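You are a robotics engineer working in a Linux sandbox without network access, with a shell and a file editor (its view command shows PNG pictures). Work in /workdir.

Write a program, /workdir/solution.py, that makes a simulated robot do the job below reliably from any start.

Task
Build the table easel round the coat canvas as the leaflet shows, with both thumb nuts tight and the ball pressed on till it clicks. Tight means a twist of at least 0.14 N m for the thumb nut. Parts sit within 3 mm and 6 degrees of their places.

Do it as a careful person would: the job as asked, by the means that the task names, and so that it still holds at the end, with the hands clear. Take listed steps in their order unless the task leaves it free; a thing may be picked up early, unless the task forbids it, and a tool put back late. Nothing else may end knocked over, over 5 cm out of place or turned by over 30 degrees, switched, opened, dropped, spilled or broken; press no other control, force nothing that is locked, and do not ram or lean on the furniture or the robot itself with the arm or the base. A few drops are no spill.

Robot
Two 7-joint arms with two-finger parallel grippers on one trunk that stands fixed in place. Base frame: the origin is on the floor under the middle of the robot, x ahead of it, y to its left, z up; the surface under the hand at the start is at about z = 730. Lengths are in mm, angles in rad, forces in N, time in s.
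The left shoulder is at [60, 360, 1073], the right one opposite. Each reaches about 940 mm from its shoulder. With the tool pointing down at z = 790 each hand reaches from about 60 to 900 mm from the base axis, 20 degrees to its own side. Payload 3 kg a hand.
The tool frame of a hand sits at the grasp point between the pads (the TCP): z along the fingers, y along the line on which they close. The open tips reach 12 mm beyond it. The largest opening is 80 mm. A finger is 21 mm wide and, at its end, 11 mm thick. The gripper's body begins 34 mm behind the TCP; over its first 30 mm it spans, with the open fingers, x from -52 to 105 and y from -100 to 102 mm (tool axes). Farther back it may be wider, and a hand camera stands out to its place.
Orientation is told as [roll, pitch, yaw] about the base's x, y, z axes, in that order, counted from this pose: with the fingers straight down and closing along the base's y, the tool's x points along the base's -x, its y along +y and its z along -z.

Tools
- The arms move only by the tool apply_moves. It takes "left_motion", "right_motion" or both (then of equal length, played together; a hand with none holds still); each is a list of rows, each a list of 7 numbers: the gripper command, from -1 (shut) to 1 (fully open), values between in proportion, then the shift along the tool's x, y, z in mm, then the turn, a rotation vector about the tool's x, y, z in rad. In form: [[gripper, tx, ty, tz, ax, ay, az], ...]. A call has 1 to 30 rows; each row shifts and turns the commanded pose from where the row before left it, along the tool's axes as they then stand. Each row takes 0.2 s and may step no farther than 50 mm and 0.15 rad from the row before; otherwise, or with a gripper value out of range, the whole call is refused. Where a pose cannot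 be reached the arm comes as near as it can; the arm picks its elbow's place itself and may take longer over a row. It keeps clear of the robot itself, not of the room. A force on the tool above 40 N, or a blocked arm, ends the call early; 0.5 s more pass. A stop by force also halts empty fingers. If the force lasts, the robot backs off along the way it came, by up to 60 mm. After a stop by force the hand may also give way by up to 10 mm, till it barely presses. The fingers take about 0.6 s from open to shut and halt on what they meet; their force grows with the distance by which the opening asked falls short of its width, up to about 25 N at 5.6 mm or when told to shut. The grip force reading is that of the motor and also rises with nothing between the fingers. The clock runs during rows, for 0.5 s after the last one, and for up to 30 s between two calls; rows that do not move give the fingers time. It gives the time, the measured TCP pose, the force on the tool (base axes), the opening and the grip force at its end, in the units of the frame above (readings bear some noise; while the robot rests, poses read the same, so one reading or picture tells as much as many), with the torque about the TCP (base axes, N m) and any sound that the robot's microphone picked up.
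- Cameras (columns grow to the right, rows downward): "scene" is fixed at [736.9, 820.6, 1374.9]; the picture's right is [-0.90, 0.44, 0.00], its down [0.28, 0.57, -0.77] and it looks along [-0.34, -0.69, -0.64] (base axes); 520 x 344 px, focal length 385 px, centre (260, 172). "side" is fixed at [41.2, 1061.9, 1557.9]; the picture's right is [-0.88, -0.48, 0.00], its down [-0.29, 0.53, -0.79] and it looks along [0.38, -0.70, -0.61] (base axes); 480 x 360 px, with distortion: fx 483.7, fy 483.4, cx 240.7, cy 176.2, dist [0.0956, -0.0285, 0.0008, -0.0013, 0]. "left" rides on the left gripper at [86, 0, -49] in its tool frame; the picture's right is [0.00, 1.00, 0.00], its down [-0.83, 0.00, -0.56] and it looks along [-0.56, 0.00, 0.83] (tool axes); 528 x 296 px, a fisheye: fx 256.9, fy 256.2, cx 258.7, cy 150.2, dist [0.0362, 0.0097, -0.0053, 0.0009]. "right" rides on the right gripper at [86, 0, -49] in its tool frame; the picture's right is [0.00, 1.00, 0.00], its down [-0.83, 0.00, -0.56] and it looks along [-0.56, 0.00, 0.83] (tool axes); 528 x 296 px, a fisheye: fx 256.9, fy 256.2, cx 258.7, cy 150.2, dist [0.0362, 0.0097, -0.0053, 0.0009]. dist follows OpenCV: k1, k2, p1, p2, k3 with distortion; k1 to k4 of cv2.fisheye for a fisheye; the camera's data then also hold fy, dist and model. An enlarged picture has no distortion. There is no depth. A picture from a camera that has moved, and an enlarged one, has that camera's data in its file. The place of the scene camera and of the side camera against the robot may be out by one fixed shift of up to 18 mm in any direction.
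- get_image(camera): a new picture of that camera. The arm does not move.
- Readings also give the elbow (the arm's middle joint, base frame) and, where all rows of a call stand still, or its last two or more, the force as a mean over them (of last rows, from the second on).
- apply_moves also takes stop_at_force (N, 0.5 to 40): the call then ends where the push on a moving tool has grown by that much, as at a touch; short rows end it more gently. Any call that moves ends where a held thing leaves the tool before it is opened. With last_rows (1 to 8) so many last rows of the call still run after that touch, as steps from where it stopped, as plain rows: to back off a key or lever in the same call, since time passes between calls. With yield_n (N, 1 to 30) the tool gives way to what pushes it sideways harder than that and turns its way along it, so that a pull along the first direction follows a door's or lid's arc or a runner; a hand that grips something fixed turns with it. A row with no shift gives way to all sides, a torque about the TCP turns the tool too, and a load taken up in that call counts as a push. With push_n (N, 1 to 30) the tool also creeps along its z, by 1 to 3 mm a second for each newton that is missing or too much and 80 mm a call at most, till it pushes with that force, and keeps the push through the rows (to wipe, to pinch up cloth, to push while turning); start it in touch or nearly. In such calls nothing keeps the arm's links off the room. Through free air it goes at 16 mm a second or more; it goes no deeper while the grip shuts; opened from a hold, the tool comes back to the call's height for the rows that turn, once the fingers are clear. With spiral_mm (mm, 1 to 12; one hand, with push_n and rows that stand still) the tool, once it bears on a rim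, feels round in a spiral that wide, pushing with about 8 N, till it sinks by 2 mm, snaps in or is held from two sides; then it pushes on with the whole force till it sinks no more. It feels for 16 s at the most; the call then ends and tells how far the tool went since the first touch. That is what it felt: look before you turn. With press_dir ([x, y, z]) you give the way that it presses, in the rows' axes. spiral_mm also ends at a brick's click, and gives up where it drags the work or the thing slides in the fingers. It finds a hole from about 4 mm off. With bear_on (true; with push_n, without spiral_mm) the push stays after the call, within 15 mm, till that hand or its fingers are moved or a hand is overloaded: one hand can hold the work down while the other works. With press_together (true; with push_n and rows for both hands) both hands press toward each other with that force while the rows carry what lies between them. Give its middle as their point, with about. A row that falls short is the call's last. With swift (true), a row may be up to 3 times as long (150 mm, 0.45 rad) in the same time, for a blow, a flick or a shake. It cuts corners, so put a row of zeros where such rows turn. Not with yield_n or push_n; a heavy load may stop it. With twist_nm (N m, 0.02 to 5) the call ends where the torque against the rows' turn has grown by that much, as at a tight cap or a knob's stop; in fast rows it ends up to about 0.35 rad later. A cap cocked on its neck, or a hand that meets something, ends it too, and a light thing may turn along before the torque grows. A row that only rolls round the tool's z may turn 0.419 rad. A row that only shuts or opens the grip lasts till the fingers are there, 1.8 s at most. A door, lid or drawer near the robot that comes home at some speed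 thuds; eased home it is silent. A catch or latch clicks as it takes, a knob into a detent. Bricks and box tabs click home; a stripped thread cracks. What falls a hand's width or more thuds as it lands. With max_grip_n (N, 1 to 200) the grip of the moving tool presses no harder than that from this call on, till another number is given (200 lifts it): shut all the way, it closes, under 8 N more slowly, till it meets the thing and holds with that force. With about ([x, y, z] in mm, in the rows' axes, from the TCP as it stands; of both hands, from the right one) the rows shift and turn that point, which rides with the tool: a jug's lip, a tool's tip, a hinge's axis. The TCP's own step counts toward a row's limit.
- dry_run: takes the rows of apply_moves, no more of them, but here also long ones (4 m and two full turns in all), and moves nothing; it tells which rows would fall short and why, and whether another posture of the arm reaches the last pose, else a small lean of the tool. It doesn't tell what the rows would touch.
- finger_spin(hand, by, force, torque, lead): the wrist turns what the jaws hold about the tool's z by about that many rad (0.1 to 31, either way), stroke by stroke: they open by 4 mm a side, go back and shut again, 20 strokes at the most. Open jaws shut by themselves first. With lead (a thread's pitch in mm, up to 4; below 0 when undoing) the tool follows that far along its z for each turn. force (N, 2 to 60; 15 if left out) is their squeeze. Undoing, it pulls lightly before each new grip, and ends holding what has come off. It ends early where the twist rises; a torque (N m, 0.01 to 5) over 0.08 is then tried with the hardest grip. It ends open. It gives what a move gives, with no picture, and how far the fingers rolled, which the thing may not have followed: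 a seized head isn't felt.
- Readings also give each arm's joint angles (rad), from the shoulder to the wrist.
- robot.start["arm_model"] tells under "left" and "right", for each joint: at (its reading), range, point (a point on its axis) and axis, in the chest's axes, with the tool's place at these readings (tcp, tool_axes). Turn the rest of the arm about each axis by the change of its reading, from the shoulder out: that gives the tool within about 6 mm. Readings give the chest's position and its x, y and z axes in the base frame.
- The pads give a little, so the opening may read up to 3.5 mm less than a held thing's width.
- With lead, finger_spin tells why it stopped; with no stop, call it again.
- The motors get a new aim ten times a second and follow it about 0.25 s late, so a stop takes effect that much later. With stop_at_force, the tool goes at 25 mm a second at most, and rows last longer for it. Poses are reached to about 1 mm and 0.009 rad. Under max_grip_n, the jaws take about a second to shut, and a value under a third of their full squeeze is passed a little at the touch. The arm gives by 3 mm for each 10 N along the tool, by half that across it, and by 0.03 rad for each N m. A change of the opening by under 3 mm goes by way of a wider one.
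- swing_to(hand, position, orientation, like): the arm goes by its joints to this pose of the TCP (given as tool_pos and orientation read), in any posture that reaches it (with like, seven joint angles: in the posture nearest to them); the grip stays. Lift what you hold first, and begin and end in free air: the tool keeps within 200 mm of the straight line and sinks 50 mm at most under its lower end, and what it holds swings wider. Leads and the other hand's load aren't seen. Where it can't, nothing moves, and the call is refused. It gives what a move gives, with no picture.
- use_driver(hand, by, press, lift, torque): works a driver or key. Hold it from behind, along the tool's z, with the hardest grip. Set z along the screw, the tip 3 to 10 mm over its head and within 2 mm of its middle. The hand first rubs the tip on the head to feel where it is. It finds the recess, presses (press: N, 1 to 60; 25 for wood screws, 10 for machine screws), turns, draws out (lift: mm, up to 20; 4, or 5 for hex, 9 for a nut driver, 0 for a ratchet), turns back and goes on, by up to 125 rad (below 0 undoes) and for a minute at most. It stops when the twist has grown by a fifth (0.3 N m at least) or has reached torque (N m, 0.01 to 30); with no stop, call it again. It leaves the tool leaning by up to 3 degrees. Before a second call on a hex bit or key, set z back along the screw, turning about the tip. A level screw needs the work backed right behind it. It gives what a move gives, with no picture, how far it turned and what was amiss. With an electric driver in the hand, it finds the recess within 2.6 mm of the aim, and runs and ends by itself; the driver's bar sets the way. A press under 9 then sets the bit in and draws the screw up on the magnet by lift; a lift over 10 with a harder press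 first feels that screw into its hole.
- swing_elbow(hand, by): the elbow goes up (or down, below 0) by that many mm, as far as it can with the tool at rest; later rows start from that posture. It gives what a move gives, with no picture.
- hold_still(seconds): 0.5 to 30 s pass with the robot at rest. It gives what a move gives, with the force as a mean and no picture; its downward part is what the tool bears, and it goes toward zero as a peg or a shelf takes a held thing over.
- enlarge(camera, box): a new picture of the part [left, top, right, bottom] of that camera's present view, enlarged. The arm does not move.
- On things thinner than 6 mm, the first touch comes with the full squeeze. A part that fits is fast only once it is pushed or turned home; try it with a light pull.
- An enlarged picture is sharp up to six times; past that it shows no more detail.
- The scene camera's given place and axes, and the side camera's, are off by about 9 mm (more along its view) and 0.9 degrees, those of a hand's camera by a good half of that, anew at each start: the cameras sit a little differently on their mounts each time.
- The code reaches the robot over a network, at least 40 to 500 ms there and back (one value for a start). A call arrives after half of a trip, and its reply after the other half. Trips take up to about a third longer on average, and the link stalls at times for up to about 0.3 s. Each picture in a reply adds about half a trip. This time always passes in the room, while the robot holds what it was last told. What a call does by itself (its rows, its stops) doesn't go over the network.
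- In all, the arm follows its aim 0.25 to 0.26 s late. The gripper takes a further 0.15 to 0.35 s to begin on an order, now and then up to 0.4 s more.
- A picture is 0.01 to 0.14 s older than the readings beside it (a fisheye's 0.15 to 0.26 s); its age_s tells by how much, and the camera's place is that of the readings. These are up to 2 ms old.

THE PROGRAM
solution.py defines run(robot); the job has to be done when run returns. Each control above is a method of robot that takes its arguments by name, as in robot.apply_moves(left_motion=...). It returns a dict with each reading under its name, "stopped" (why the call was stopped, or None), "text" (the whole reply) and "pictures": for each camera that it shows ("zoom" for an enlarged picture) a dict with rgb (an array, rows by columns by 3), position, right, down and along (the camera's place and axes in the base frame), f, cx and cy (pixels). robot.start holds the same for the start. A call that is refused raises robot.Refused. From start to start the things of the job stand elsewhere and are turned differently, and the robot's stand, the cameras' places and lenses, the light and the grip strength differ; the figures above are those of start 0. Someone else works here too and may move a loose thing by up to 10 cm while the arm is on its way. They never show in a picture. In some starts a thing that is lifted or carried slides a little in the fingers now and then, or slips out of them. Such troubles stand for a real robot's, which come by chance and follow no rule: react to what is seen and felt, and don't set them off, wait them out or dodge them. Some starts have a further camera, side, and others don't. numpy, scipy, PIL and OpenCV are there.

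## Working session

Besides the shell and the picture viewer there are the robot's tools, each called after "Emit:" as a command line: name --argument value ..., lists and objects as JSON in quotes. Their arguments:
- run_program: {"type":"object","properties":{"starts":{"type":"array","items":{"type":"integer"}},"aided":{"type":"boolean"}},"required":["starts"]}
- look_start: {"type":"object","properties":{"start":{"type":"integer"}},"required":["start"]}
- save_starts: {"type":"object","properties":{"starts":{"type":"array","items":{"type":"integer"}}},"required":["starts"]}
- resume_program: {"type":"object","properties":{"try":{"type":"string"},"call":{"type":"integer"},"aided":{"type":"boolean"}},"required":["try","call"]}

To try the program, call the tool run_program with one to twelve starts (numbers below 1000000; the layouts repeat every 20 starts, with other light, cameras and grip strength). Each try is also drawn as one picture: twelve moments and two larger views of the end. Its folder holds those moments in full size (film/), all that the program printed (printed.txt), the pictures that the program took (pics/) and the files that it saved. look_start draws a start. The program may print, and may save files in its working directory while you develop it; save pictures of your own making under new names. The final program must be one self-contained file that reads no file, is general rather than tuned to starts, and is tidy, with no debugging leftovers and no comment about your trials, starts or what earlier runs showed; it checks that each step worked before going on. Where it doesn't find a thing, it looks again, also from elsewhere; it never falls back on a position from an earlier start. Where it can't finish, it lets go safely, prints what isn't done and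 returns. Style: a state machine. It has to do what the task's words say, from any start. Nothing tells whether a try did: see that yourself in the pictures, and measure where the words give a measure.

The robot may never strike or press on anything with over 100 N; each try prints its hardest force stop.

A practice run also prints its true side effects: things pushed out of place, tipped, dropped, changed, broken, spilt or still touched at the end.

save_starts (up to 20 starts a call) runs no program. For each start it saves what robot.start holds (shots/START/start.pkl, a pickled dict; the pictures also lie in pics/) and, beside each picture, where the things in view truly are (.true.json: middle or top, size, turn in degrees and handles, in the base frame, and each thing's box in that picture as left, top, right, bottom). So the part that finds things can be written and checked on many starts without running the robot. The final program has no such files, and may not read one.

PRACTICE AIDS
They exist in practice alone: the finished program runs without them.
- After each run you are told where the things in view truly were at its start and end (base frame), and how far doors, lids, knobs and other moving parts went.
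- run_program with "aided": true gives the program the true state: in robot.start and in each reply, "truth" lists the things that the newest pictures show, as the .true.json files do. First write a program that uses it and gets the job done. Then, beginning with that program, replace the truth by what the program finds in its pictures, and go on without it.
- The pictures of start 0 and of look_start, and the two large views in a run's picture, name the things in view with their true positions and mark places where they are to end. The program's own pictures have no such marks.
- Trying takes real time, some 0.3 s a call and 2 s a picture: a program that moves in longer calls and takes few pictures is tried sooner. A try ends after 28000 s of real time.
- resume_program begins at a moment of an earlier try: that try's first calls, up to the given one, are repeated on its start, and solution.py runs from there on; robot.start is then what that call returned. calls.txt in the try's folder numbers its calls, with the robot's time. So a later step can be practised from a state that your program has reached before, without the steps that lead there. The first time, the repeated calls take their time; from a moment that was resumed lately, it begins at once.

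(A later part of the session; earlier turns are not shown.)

```bash
cd /workdir; wc -l src/*.py; ls runs | tail -15; df -h /workdir | tail -1; cat src/k_builder.py
```

```text
   233 src/a_geometry.py
   152 src/b_parts.py
   330 src/c_vision.py
   305 src/d_arms.py
   317 src/e_world.py
   346 src/f_search.py
   265 src/g_scout.py
   386 src/h_grips.py
   158 src/i_steps.py
   242 src/j_handling.py
   490 src/k_builder.py
  3224 total
037_start70
037_start72
037_start74
037_start75
038_start66
038_start67
038_start68
038_start71
038_start73
038_start76
038_start77
038_start78
038_start79
038_start83
038_start95
/dev/vda        252G   24G   58G  29% /
# ---------------------------------------------------------------------------
# The state machine
# ---------------------------------------------------------------------------

State = enum.Enum('State', 'SURVEY FORESEE NEXT_STEP FIND PICK CARRY HAND_OVER PUT_DOWN ALIGN INSERT CONFIRM '
                           'SCREW VERIFY PUSH RECOVER REVIEW FINISH GIVE_UP DONE')
AT_EASEL = (State.INSERT, State.CONFIRM, State.SCREW, State.PUSH)
PATIENCE = 12              # how often one step may come back to the same state
FAULTS = (Trouble, ArithmeticError, LookupError, ValueError, cv2.error)      # the last ones: a fit came to nothing


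class Builder:
    """Builds the easel step by step. Each state is a method that gives the next state."""

    def __init__(self, robot):
        self.rig, self.world = Rig(robot), World()
        self.scout, self.easel = Scout(self.rig, self.world), None
        self.state, self.failed = State.SURVEY, None
        self.visits = Counter()            # of each state, in the present step
        self.step = self.part = self.arm = None
        self.views = None                  # of the part where it lies
        self.option = None                 # the planned use of a grip
        self.errands = []                  # parts that are only to be set aside, the last one first
        self.set_aside = []                # in the present step
        self.fastened = False              # the nut has been felt to be tight, or the ball heard to click
        self.misses = 0                    # looks in a row that did not show the part in its place
        self.doubted = None                # the name of a step done that is to be checked again
        self.doubts = Counter()            # how often each has been

    def run(self):
        while self.state is not State.DONE:
            checkpoint(self)  # dev
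            self.visits[self.state] += 1
            try:
                self.state = getattr(self, self.state.name.lower())()
            except FAULTS as trouble:
                print(f'{self.state.name}: {trouble}')
                note('TROUBLE', trouble if isinstance(trouble, Trouble) else traceback.format_exc())  # dev
                if self.state is not State.RECOVER:
                    self.failed = self.state
                if self.option and self.state not in (State.FIND, State.VERIFY, State.RECOVER):
                    self.option.arm.snags.append(self.option.tool)
                self.state = State.RECOVER
            if self.visits[self.state] >= PATIENCE:
                self.state = State.GIVE_UP

    # ----- measuring the present step's part against its place -----

    def place(self, offset=(0, 0, 0)):
        return self.easel.place(self.step, offset)

    def shortfall(self):
        return self.easel.shortfall(self.step, self.part)

    def watch(self, points, ahead=()):
        """Pictures of some points, from the working hand and from the free one at several places.

        They are chosen to tell best where things are across the part's way in. The free hand ends
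        well clear of the poses ahead of the working one.
        """
        watcher, middle = self.rig.other(self.arm), points.mean(0)
        size = 2 * np.linalg.norm(points - middle, axis=1).max() + 60
        axis = self.place()[:3, :3] @ unit(self.step.way[0])
        views = [self.arm.picture(middle, size)]

        def dislike(directions):
            sights = [unit(view.eye - middle) * (1 if i else 0.6) for i, view in enumerate(views)]
            known = 1.05 * np.eye(3) + sum(s @ s * np.eye(3) - np.outer(s, s) for s in sights)
            spread = np.linalg.inv(known - directions[:, :, None] * directions[:, None])
            return (2.5 * np.log(np.trace(spread, axis1=1, axis2=2) - spread @ axis @ axis)
                    + sum(2.0 * (directions @ sight > 0.97) for sight in sights[1:]))

        for distance, clear_of in ((170, ()), (170, ()), (250, ahead))[:3 if ahead else 2]:
            if go_and_see(self.world, watcher, points, max(distance, size), dislike, [self.part], clear_of,
                          (54, 41, 29, 17)):
                views.append(watcher.picture(middle, size))
            elif clear_of:
                park(self.world, watcher)
        return views

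    def watch_way(self):
        """Pictures of the held part and the mouth of its hole; the free hand ends clear of the way in and out."""
        arm, step, vertices = self.arm, self.step, self.part.shape.vertices
        ahead = [self.place(offset) @ arm.grasp for offset in offsets_in(step)[::2]]
        ahead += [arm.pose, ahead[0] @ frame(-STROKE * Z)]
        entry = apply(self.place(step.way[-1]), vertices[::1 + len(vertices) // 40])
        return self.watch(np.vstack([outline_points(self.part), entry]), ahead)

    def glance(self):
        """A picture of the part from each hand as it stands."""
        return [arm.picture(self.part.centre, 2 * self.part.shape.radius + 60) for arm in self.rig.arms]

    def with_box(self, views):
        """The views and a wider one, after they have been used to follow the box."""
        views = [*views, self.rig.other(self.arm).picture(self.easel.box.centre, 280)]
        self.easel.follow_box(views)
        return views

    def play(self):
        """The certainty of the held part's pose: it can slide between the pads and turn about their line."""
        tilt = 0.02 if self.part.kind in ROUND else 0.003
        return certainty((4, 0.2, 4, tilt, 0.02 if self.part.kind == 'ball' else 0.07, tilt), self.part, self.arm.pose)

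    def measure_grasp(self, views):
        """See how the part lies in the fingers."""
        arm, part, others = self.arm, self.part, self.world.screens(self.part)
        starts = [part.pose, *scan(part.shape, part.pose, slides(arm.pose, Y, 21, 0.3), views, others)]
        if part.kind == 'ball':
            starts = [turn_ball(pose, views) for pose in starts]
        pose, share = best_fit(part.shape, starts, views, others, self.play(), 0.06)
        note('in hand', p6(inv(arm.pose) @ pose @ arm.grasp), share)  # dev
        part.pose, arm.grasp = pose, inv(pose) @ arm.pose

    def measure_held(self, views):
        """Renew the poses of the held part and of the easel from the same pictures."""
        arm, part = self.arm, self.part
        self.measure_grasp(views)
        self.easel.measure(self.with_box(views), [Tie(part, None, part.pose, self.play())])
        note('joint', p6(inv(arm.pose) @ part.pose @ arm.grasp), 'supports', [p6(inv(self.easel.box.pose @ PLACES[name]) @ self.easel.parts[name].pose) for name in self.step.on])  # dev
        snap(self.state.name, views, [(t.shape, t.pose) for t in (part, *self.easel.parts.values())], self.world.screens())  # dev
        arm.grasp = inv(part.pose) @ arm.pose

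    def locate(self, views):
        """Look for the loose part along its way in; tells whether it is there."""
        part, step, views = self.part, self.step, self.with_box(views)
        others, axis = self.world.screens(part), unit(step.way[0])
        short, entry = max(self.easel.miss(step, part)[0], 0), min(np.linalg.norm(step.way[0]), 20)
        shorts = sorted(np.arange(0, max(short, entry) + 6, 5), key=lambda distance: abs(distance - short))
        starts = [self.place(distance * axis) for distance in shorts]
        play = FITS[step.kind].play + np.r_[0.7 + 3 * np.abs(axis), 0, 0, 0]
        last, part.pose = part.pose, starts[0]
        margin = 0.07 if self.arm.held else 0.02
        part.pose = best_fit(part.shape, starts, views, others, certainty(play, part, starts[0]), margin)[0]
        self.easel.measure(views, self.easel.ties(step, part, slack=3))
        share, count = agreement(part.shape, part.pose, views, others, 0.7)
        note('locate', p6(inv(self.place()) @ part.pose), share, count)  # dev
        snap(self.state.name, views, [(t.shape, t.pose) for t in (part, *self.easel.parts.values())], self.world.screens())  # dev
        if share < 0.55 or count < 30:
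            part.pose = last
            return False
        return True

    def gone_in(self, views):
        """See anew where the held part is; tells whether it has entered its hole."""
        step, arm = self.step, self.arm
        if not self.locate(views):
            self.measure_held(views)
        depth, aside = self.easel.miss(step, self.part, TIPS.get(step.kind, np.zeros(3)))
        note('confirm', p6(inv(self.place()) @ self.part.pose), 'slid', p6(inv(arm.pose) @ self.part.pose @ arm.grasp))  # dev
        arm.grasp = inv(self.part.pose) @ arm.pose
        return -6 < depth < max(np.linalg.norm(step.way[0]) - 2.5, 3) and np.linalg.norm(aside) < 3.5

    def doubt(self, views, least):
        """Take note of a built part that the views do not bear out; tells whether there is one."""
        self.doubted = next((name for name in self.easel.doubtful(views, least) if self.doubts[name] < 2), None)
        return bool(self.doubted)

    # ----- states -----

    def survey(self):
        self.world.things, self.world.mat = [], None
        self.scout.survey()
        note('world', p6(self.world.mat.pose), p6(self.scout.box.pose), self.scout.missing(), [p6(a.camera.offset) for a in self.rig.arms])  # dev
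        self.easel = Easel(self.world, self.scout.box)
        return State.FORESEE

    def foresee(self):
        """Parts that the growing easel would shut in are to be set aside first."""
        self.errands = [part for part in self.world.loose() if self.easel.shuts_in(self.rig, part)]
        note('errands', [(t.kind, t.centre) for t in self.errands])  # dev
        return State.NEXT_STEP

    def next_step(self):
        self.visits.clear()
        self.fastened, self.option, self.set_aside = False, None, []
        for arm in self.rig.arms:
            arm.snags = []
        if self.doubted:
            self.step, self.part, self.fastened = NAMED[self.doubted], self.easel.parts[self.doubted], True
            self.doubts[self.doubted] += 1
            self.doubted = None
            return State.VERIFY
        self.step = next((step for step in STEPS if step.name not in self.easel.parts), None)
        return State.FIND if self.step else State.REVIEW

    def berth(self, world):
        return None if self.errands else self.easel.berth(world, self.rig, self.step, self.part)

    def plan_from_table(self, world):
        takes = plan_takes(world, self.rig, self.part, rough=bool(self.errands))
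        return plan_route(world, self.rig, self.part, takes, self.berth(world))

    def find(self):
        """Look at the part, and choose a grip from which it can go on; what is in the way is set aside first."""
        wanted = self.errands[-1] if self.errands else Thing(self.step.kind, self.place())
        part, self.views = self.scout.find(wanted.kind, wanted.centre)
        self.part = part
        route, snagged = self.plan_from_table(self.world), self.visits[State.PICK] > 1 + self.visits[State.CARRY]
        if route.cost > 7 or snagged:
            points = [outline_points(part)]
            if not self.errands:
                points += [apply(self.place(offset), part.shape.vertices) for offset in offsets_in(self.step)]
            movable = [thing for thing in self.world.loose() if thing not in (part, *self.errands, *self.set_aside)]
            thing = hindrance(self.world, np.vstack(points), movable, route.cost + 3 * snagged, self.plan_from_table)
            note('hindrance', route.cost, thing and thing.kind)  # dev
            if thing:
                self.errands.append(thing)
                return State.FIND
        if not route.by:
            if self.errands:
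                return self.end_errand()
            if part in self.set_aside:
                self.set_aside = []
                raise Trouble(f'the {self.step.name} cannot be gripped where it lies')
            self.errands.append(part)
            return State.FIND
        self.option = route.option.before
        note('part', p6(self.part.pose), 'plan', route.by, self.option.arm.side, self.option.cost, route.option.cost, 'grip', p6(self.option.grip.pose), 'z', self.option.tool[:3, 2], self.option.opening)  # dev
        return State.PICK

    def end_errand(self):
        self.set_aside += [self.part, self.errands.pop()]
        self.visits = Counter({State.RECOVER: self.visits[State.RECOVER]})
        return State.NEXT_STEP if self.doubted else State.FIND

    def pick(self):
        """Take a last look at the part from above it, and take it up."""
        take, part = self.option, self.part
        arm = self.arm = self.scout.take_turn(take.arm)
        arm.set_opening(take.opening)
        travel(self.world, arm, take.tool @ frame(-STROKE * Z), take.posture)
        view, others = arm.picture(part.centre, 2 * part.shape.radius + 30), self.world.screens(part)
        pose = fit(part.shape, part.pose, [*self.views, view], (2, 1.5, 1, 0.7), (2, 2, 1, 0.003, 0.003, 0.03), others)
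        share, count = agreement(part.shape, pose, [view], others, 1.0)
        note('last look', p6(inv(part.pose) @ pose), share, count)  # dev
        snap('pick', [*self.views, view], [(part.shape, pose)], others)  # dev
        if count > 15 and share < 0.45:
            raise Trouble(f'the {part.kind} is no longer where it was')
        grasp(arm, part, pose @ inv(part.pose) @ take.tool, take.grip)
        arm.move(shifted(arm.aim, 15 * Z), shifted(arm.aim, 60 * Z))
        return State.CARRY

    def hold(self):
        """The present grip, as an option to go on from."""
        return Option(0, self.arm, Grip(self.arm.grasp, max(self.arm.width, self.arm.opening - 2), 0, margin=0.2))

    def carry(self):
        """Take the part to where it waits at the easel, or else see to a change of the grip."""
        arm, berth = self.arm, self.berth(self.world)
        route = plan_route(self.world, self.rig, self.part, [self.hold()], berth)
        if not route.by:
            self.option = plan_drop(self.world, self.rig, self.part, self.hold())
            note('drop', p6(self.option.tool))  # dev
            return State.PUT_DOWN
        self.option = route.option
        note('route', route.by, route.option.cost, 'z', route.option.tool[:3, 2], 'x', route.option.tool[:3, 0], route.option.opening, route.option.stop)  # dev
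        if route.by != 'direct':
            return State.HAND_OVER if route.by == 'hand_over' else State.PUT_DOWN
        arm.grasp = inv(berth.way[0]) @ self.option.tool
        goal = berth.way[-1] @ arm.grasp
        if gap(arm.pose, goal)[0] > 20 or not try_travel(self.world, arm, goal, arm.q):
            travel(self.world, self.scout.take_turn(arm), goal, self.option.posture)
        return State.ALIGN

    def hand_over(self):
        giver, taker, part, passing = self.arm, self.option.arm, self.part, self.option
        self.scout.take_turn(giver)
        places = list(itertools.islice(meetings(self.world, giver, passing), 12))
        if not places:
            raise Trouble('the hands find no place to meet')
        if not any(try_travel(self.world, giver, pose) for pose in places):
            travel(self.world, giver, places[0])
        taker.set_opening(passing.opening)
        planned = giver.grasp
        self.measure_grasp(self.watch(outline_points(part)))
        if (np.array(gap(inv(planned), inv(giver.grasp))) > (2.5, 0.08)).any():
            return State.CARRY
        moved = (giver.pose @ inv(giver.grasp) - giver.pose @ inv(planned))[:3, 3]
        tool = giver.pose @ passing.tool
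        tool = tool @ frame((moved @ tool[:3, 1]) * Y)
        travel(self.world, taker, tool @ frame(-STROKE * Z))
        hold = inv(giver.pose @ inv(planned)) @ giver.pose @ passing.tool
        grasp(taker, part, tool, passing.grip._replace(pose=hold))
        self.arm = taker
        release(self.world, giver, giver.width + PASSING_SPARE)
        park(self.world, giver)
        return State.CARRY

    def put_down(self):
        arm, put = self.scout.take_turn(self.arm), self.option
        travel(self.world, arm, shifted(put.tool, 60 * Z), put.posture)
        if not (arm.feel(shifted(put.tool, 8 * Z), 3) or arm.feel(shifted(put.tool, -8 * Z), 3, pace=1.2)):
            raise Trouble('the table was not felt')
        note('put', p6(inv(put.tool) @ arm.pose))  # dev
        release(self.world, arm, put.opening)
        return self.end_errand() if self.errands else State.FIND

    def align(self):
        """Measure how the part lies in the fingers and against its place."""
        arm, part, step = self.arm, self.part, self.step
        planned, views = arm.grasp, self.watch_way()
        self.measure_held(views)
        if agreement(part.shape, part.pose, views, self.world.screens(part), 0.7)[0] < 0.5:
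            raise Trouble(f'the {step.name} is not seen to lie squarely in the fingers')
        if self.doubt(views, 0.4):
            self.errands.append(part)
            return State.CARRY
        return State.CARRY if (np.array(gap(planned, arm.grasp)) > (4, 0.08)).any() else State.INSERT

    def insert(self):
        """Bring the part to the mouth of its hole, find the way in with a light touch, and push it home."""
        step = self.step
        insertion = Insertion(self.arm, self.easel, step, self.visits[State.INSERT])
        self.rig.clicked = False
        insertion.enter()
        if step.kind in ('nut', 'ball'):
            insertion.press()
        else:
            insertion.drive(FITS[step.kind].let_go[self.option.stop] or -4.0)
        self.fastened = step.kind == 'ball' and self.rig.clicked
        note('clicked', self.rig.clicked)  # dev
        return State.CONFIRM

    def confirm(self):
        """Let go only when the part is seen, or the ball heard, to have gone in."""
        step, arm, felt = self.step, self.arm, self.arm.grasp
        if not (self.gone_in(self.glance()) or self.fastened):
            arm.grasp, self.part.pose = felt, arm.pose @ inv(felt)
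            if not self.gone_in(self.watch_way()):
                raise Trouble(f'the {step.name} did not go in')
        release(self.world, arm, self.option.opening)
        return State.SCREW if step.kind == 'nut' else State.VERIFY

    def screw(self):
        """Turn the nut down its stud till it is tight. One that has bound on the way is first turned back."""
        stroke, self.option = plan_stroke(self.world, self.rig, self.part, self.place())
        note('stroke plan', self.option.arm.side, self.option.cost, len(stroke), stroke[0][:3, 2], stroke[-1][:3, 2], self.option.posture)  # dev
        arm = self.arm = self.scout.take_turn(self.option.arm)
        arm.set_opening(self.option.opening)
        travel(self.world, arm, stroke[0] @ frame(-STROKE * Z), self.option.posture)
        come_up(arm, stroke[0])
        if self.fastened:
            unscrew(arm, stroke, 1.5)
        self.fastened = screw_down(arm, stroke, max(self.shortfall(), 0) + 1.5 * self.fastened)
        back_out(self.world, arm)
        arm.set_opening(60, max_grip_n=FULL_GRIP)
        return State.VERIFY

    def verify(self):
        """See that the part is there, and how far in."""
        part, kind = self.part, self.step.kind
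        points = np.vstack([outline_points(part), apply(self.place() @ inv(part.pose), outline_points(part))])
        watching = gap(self.rig.other(self.arm).pose, rest_pose(self.rig.other(self.arm)))[0] > 10
        if not (watching and self.locate(self.glance())) and not self.locate(self.watch(points)):
            return self.not_there()
        self.misses = 0
        again = State.SCREW if kind == 'nut' else State.PUSH
        if self.shortfall() > (1.5 if self.visits[again] < 2 else 2.5):
            return again
        if kind in ('nut', 'ball') and not self.fastened and self.visits[again] < 3:
            return again
        part.built_in, self.easel.parts[self.step.name] = True, part
        return State.NEXT_STEP

    def not_there(self):
        """The part is not seen in its place: look with the other hand, and then for where it has gone."""
        self.misses += 1
        if self.misses < 2:
            self.arm = self.rig.other(self.arm)
            return State.VERIFY
        print(f'The {self.step.name} is not in its place.')
        self.misses, self.fastened = 0, False
        self.easel.parts.pop(self.step.name, None)
        if self.easel.carries_others(self.step.name):
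            return State.GIVE_UP
        self.scout.look_for(self.part)
        return State.FIND

    def push(self):
        """Press the part home with the fingertips. A canvas that is in the clamp's way is tipped back first."""
        easel, step, part = self.easel, self.step, self.part
        if step.kind == 'clamp' and easel.shortfall(NAMED['canvas'], easel.parts['canvas']) > 1.5:
            step, part = NAMED['canvas'], easel.parts['canvas']
        axis, out = -push_direction(step.kind), easel.shortfall(step, part) + 12
        way = [easel.place(step, short * axis) for short in np.linspace(0, out, int(out / 18) + 2)]
        options = Berth(self.world, self.rig, part, way, (0,)).extend(fresh_options(self.rig.arms, pokes(step.kind)))
        if not options:
            raise Trouble(f'the fingers cannot get at the {step.name}')
        option = self.option = options[0]
        arm, hold = self.scout.take_turn(option.arm), inv(way[0]) @ option.tool
        self.arm, start = arm, way[-1] @ hold
        note('reach', arm.side, option.cost, p6(hold), option.tool[:3, 2])  # dev
        arm.set_opening(0)
        travel(self.world, arm, start @ frame(-30 * Z), option.posture)
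        arm.move(start)
        force = min(FITS[step.kind].push * min(1 + 0.3 * (self.visits[State.PUSH] - 1), 2), 37)
        self.rig.clicked = False
        arm.feel(easel.place(step, (-14 if step.kind == 'ball' else -3) * axis) @ hold, force, pace=1.0)
        self.fastened |= self.rig.clicked
        note('pushed', p6(inv(easel.place(step)) @ arm.pose @ inv(hold)), arm.force, self.fastened)  # dev
        arm.move(start)
        back_out(self.world, arm)
        arm.set_opening(60)
        return State.VERIFY

    def draw_out(self):
        """Straighten the held part, and take it out the way it came; each further try may pull harder."""
        step, arm, axis = self.step, self.arm, unit(self.step.way[0])
        offsets = offsets_in(step)
        near = np.argmin([gap(self.place(offset), self.part.pose)[0] for offset in offsets])
        offsets = offsets[near + 1:] or offsets[-1:]
        if len(step.on) > 1:
            self.measure_grasp(self.glance())
            depth = max(self.easel.miss(step, self.part, y * Y)[0] for y in SIDE_Y.values())
            offsets = [depth * axis, *(offset for offset in offsets if offset @ axis > depth)]
        poses = [self.place(offset) @ arm.grasp for offset in offsets]
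        if arm.follow(poses, 2.5, stop_at_force=2 + 2 * self.visits[State.RECOVER]):
            self.measure_held(self.watch_way())
            raise Trouble(f'the {step.name} catches on its way out')

    def recover(self):
        """Get the hands clear, and take the step up again from where it stands."""
        world, part = self.world, self.part
        for arm in self.rig.arms:
            if not arm.held:
                get_clear(world, arm)
        if self.failed in (State.SURVEY, State.FORESEE, State.REVIEW, State.FINISH):
            return self.failed
        holder = next((arm for arm in self.rig.arms if arm.held), None)
        if holder:
            self.arm = holder
            if self.failed is State.INSERT and part.kind == 'clamp':     # drawing it off might lift the mast as well
                return State.CONFIRM
            if self.failed in AT_EASEL:
                self.draw_out()
            elif world.lift(part.shape, part.pose) < 30:
                holder.move(shifted(holder.aim, 50 * Z))
        if self.easel.lost:
            self.easel.move_to(self.scout.find_box())
        if holder:
            return State.CARRY
        if self.failed in (*AT_EASEL, State.VERIFY):
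            return State.VERIFY
        if part in world.loose() and world.lift(part.shape, part.pose) > 14:
            self.scout.look_for(part)
        elif self.failed is State.PICK and self.visits[State.PICK] % 3 == 2:
            self.scout.take_stock()
        return State.FIND

    def review(self):
        """Look the finished easel over from several sides."""
        views = [view for arm in self.rig.arms[::-1] for view in self.scout.views_from(
            arm, [(azimuth * arm.outward[1], 30, 330) for azimuth in (15, 85)], self.easel.parts.values(), 340)]
        if not views:
            raise Trouble('the easel cannot be seen')
        self.easel.follow_box(views)
        self.easel.measure(views)
        snap('review', views, [(t.shape, t.pose) for t in self.easel.parts.values()], self.world.screens())  # dev
        note('final', *[f'{step.name}: {p6(inv(self.easel.place(step)) @ self.easel.parts[step.name].pose)}' for step in STEPS])  # dev
        return State.NEXT_STEP if self.doubt(views, 0.55) else State.FINISH

    def finish(self):
        """Take the hands away."""
        for arm in self.rig.arms:
            park(self.world, arm)
        print('The easel is built.')
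        return State.DONE

    def give_up(self):
        """Put down what is held, take the hands away, and tell what is not done."""
        for arm in self.rig.arms:
            with contextlib.suppress(*FAULTS):
                if arm.held:
                    self.arm = arm
                    self.option = plan_drop(self.world, self.rig, arm.held, self.hold())
                    self.put_down()
            with contextlib.suppress(*FAULTS):
                if arm.held:
                    arm.feel(shifted(arm.aim, -500 * Z), 3)
                    release(self.world, arm, arm.width + 10)
                get_clear(self.world, arm)
                park(self.world, arm)
        done = set(self.easel.parts) - {self.step and self.step.name} if self.easel else ()
        print('Not done:', ', '.join(step.name for step in STEPS if step.name not in done) or 'the last check')
        return State.DONE


def run(robot):
    cv2.setNumThreads(1)
    Builder(robot).run()
```

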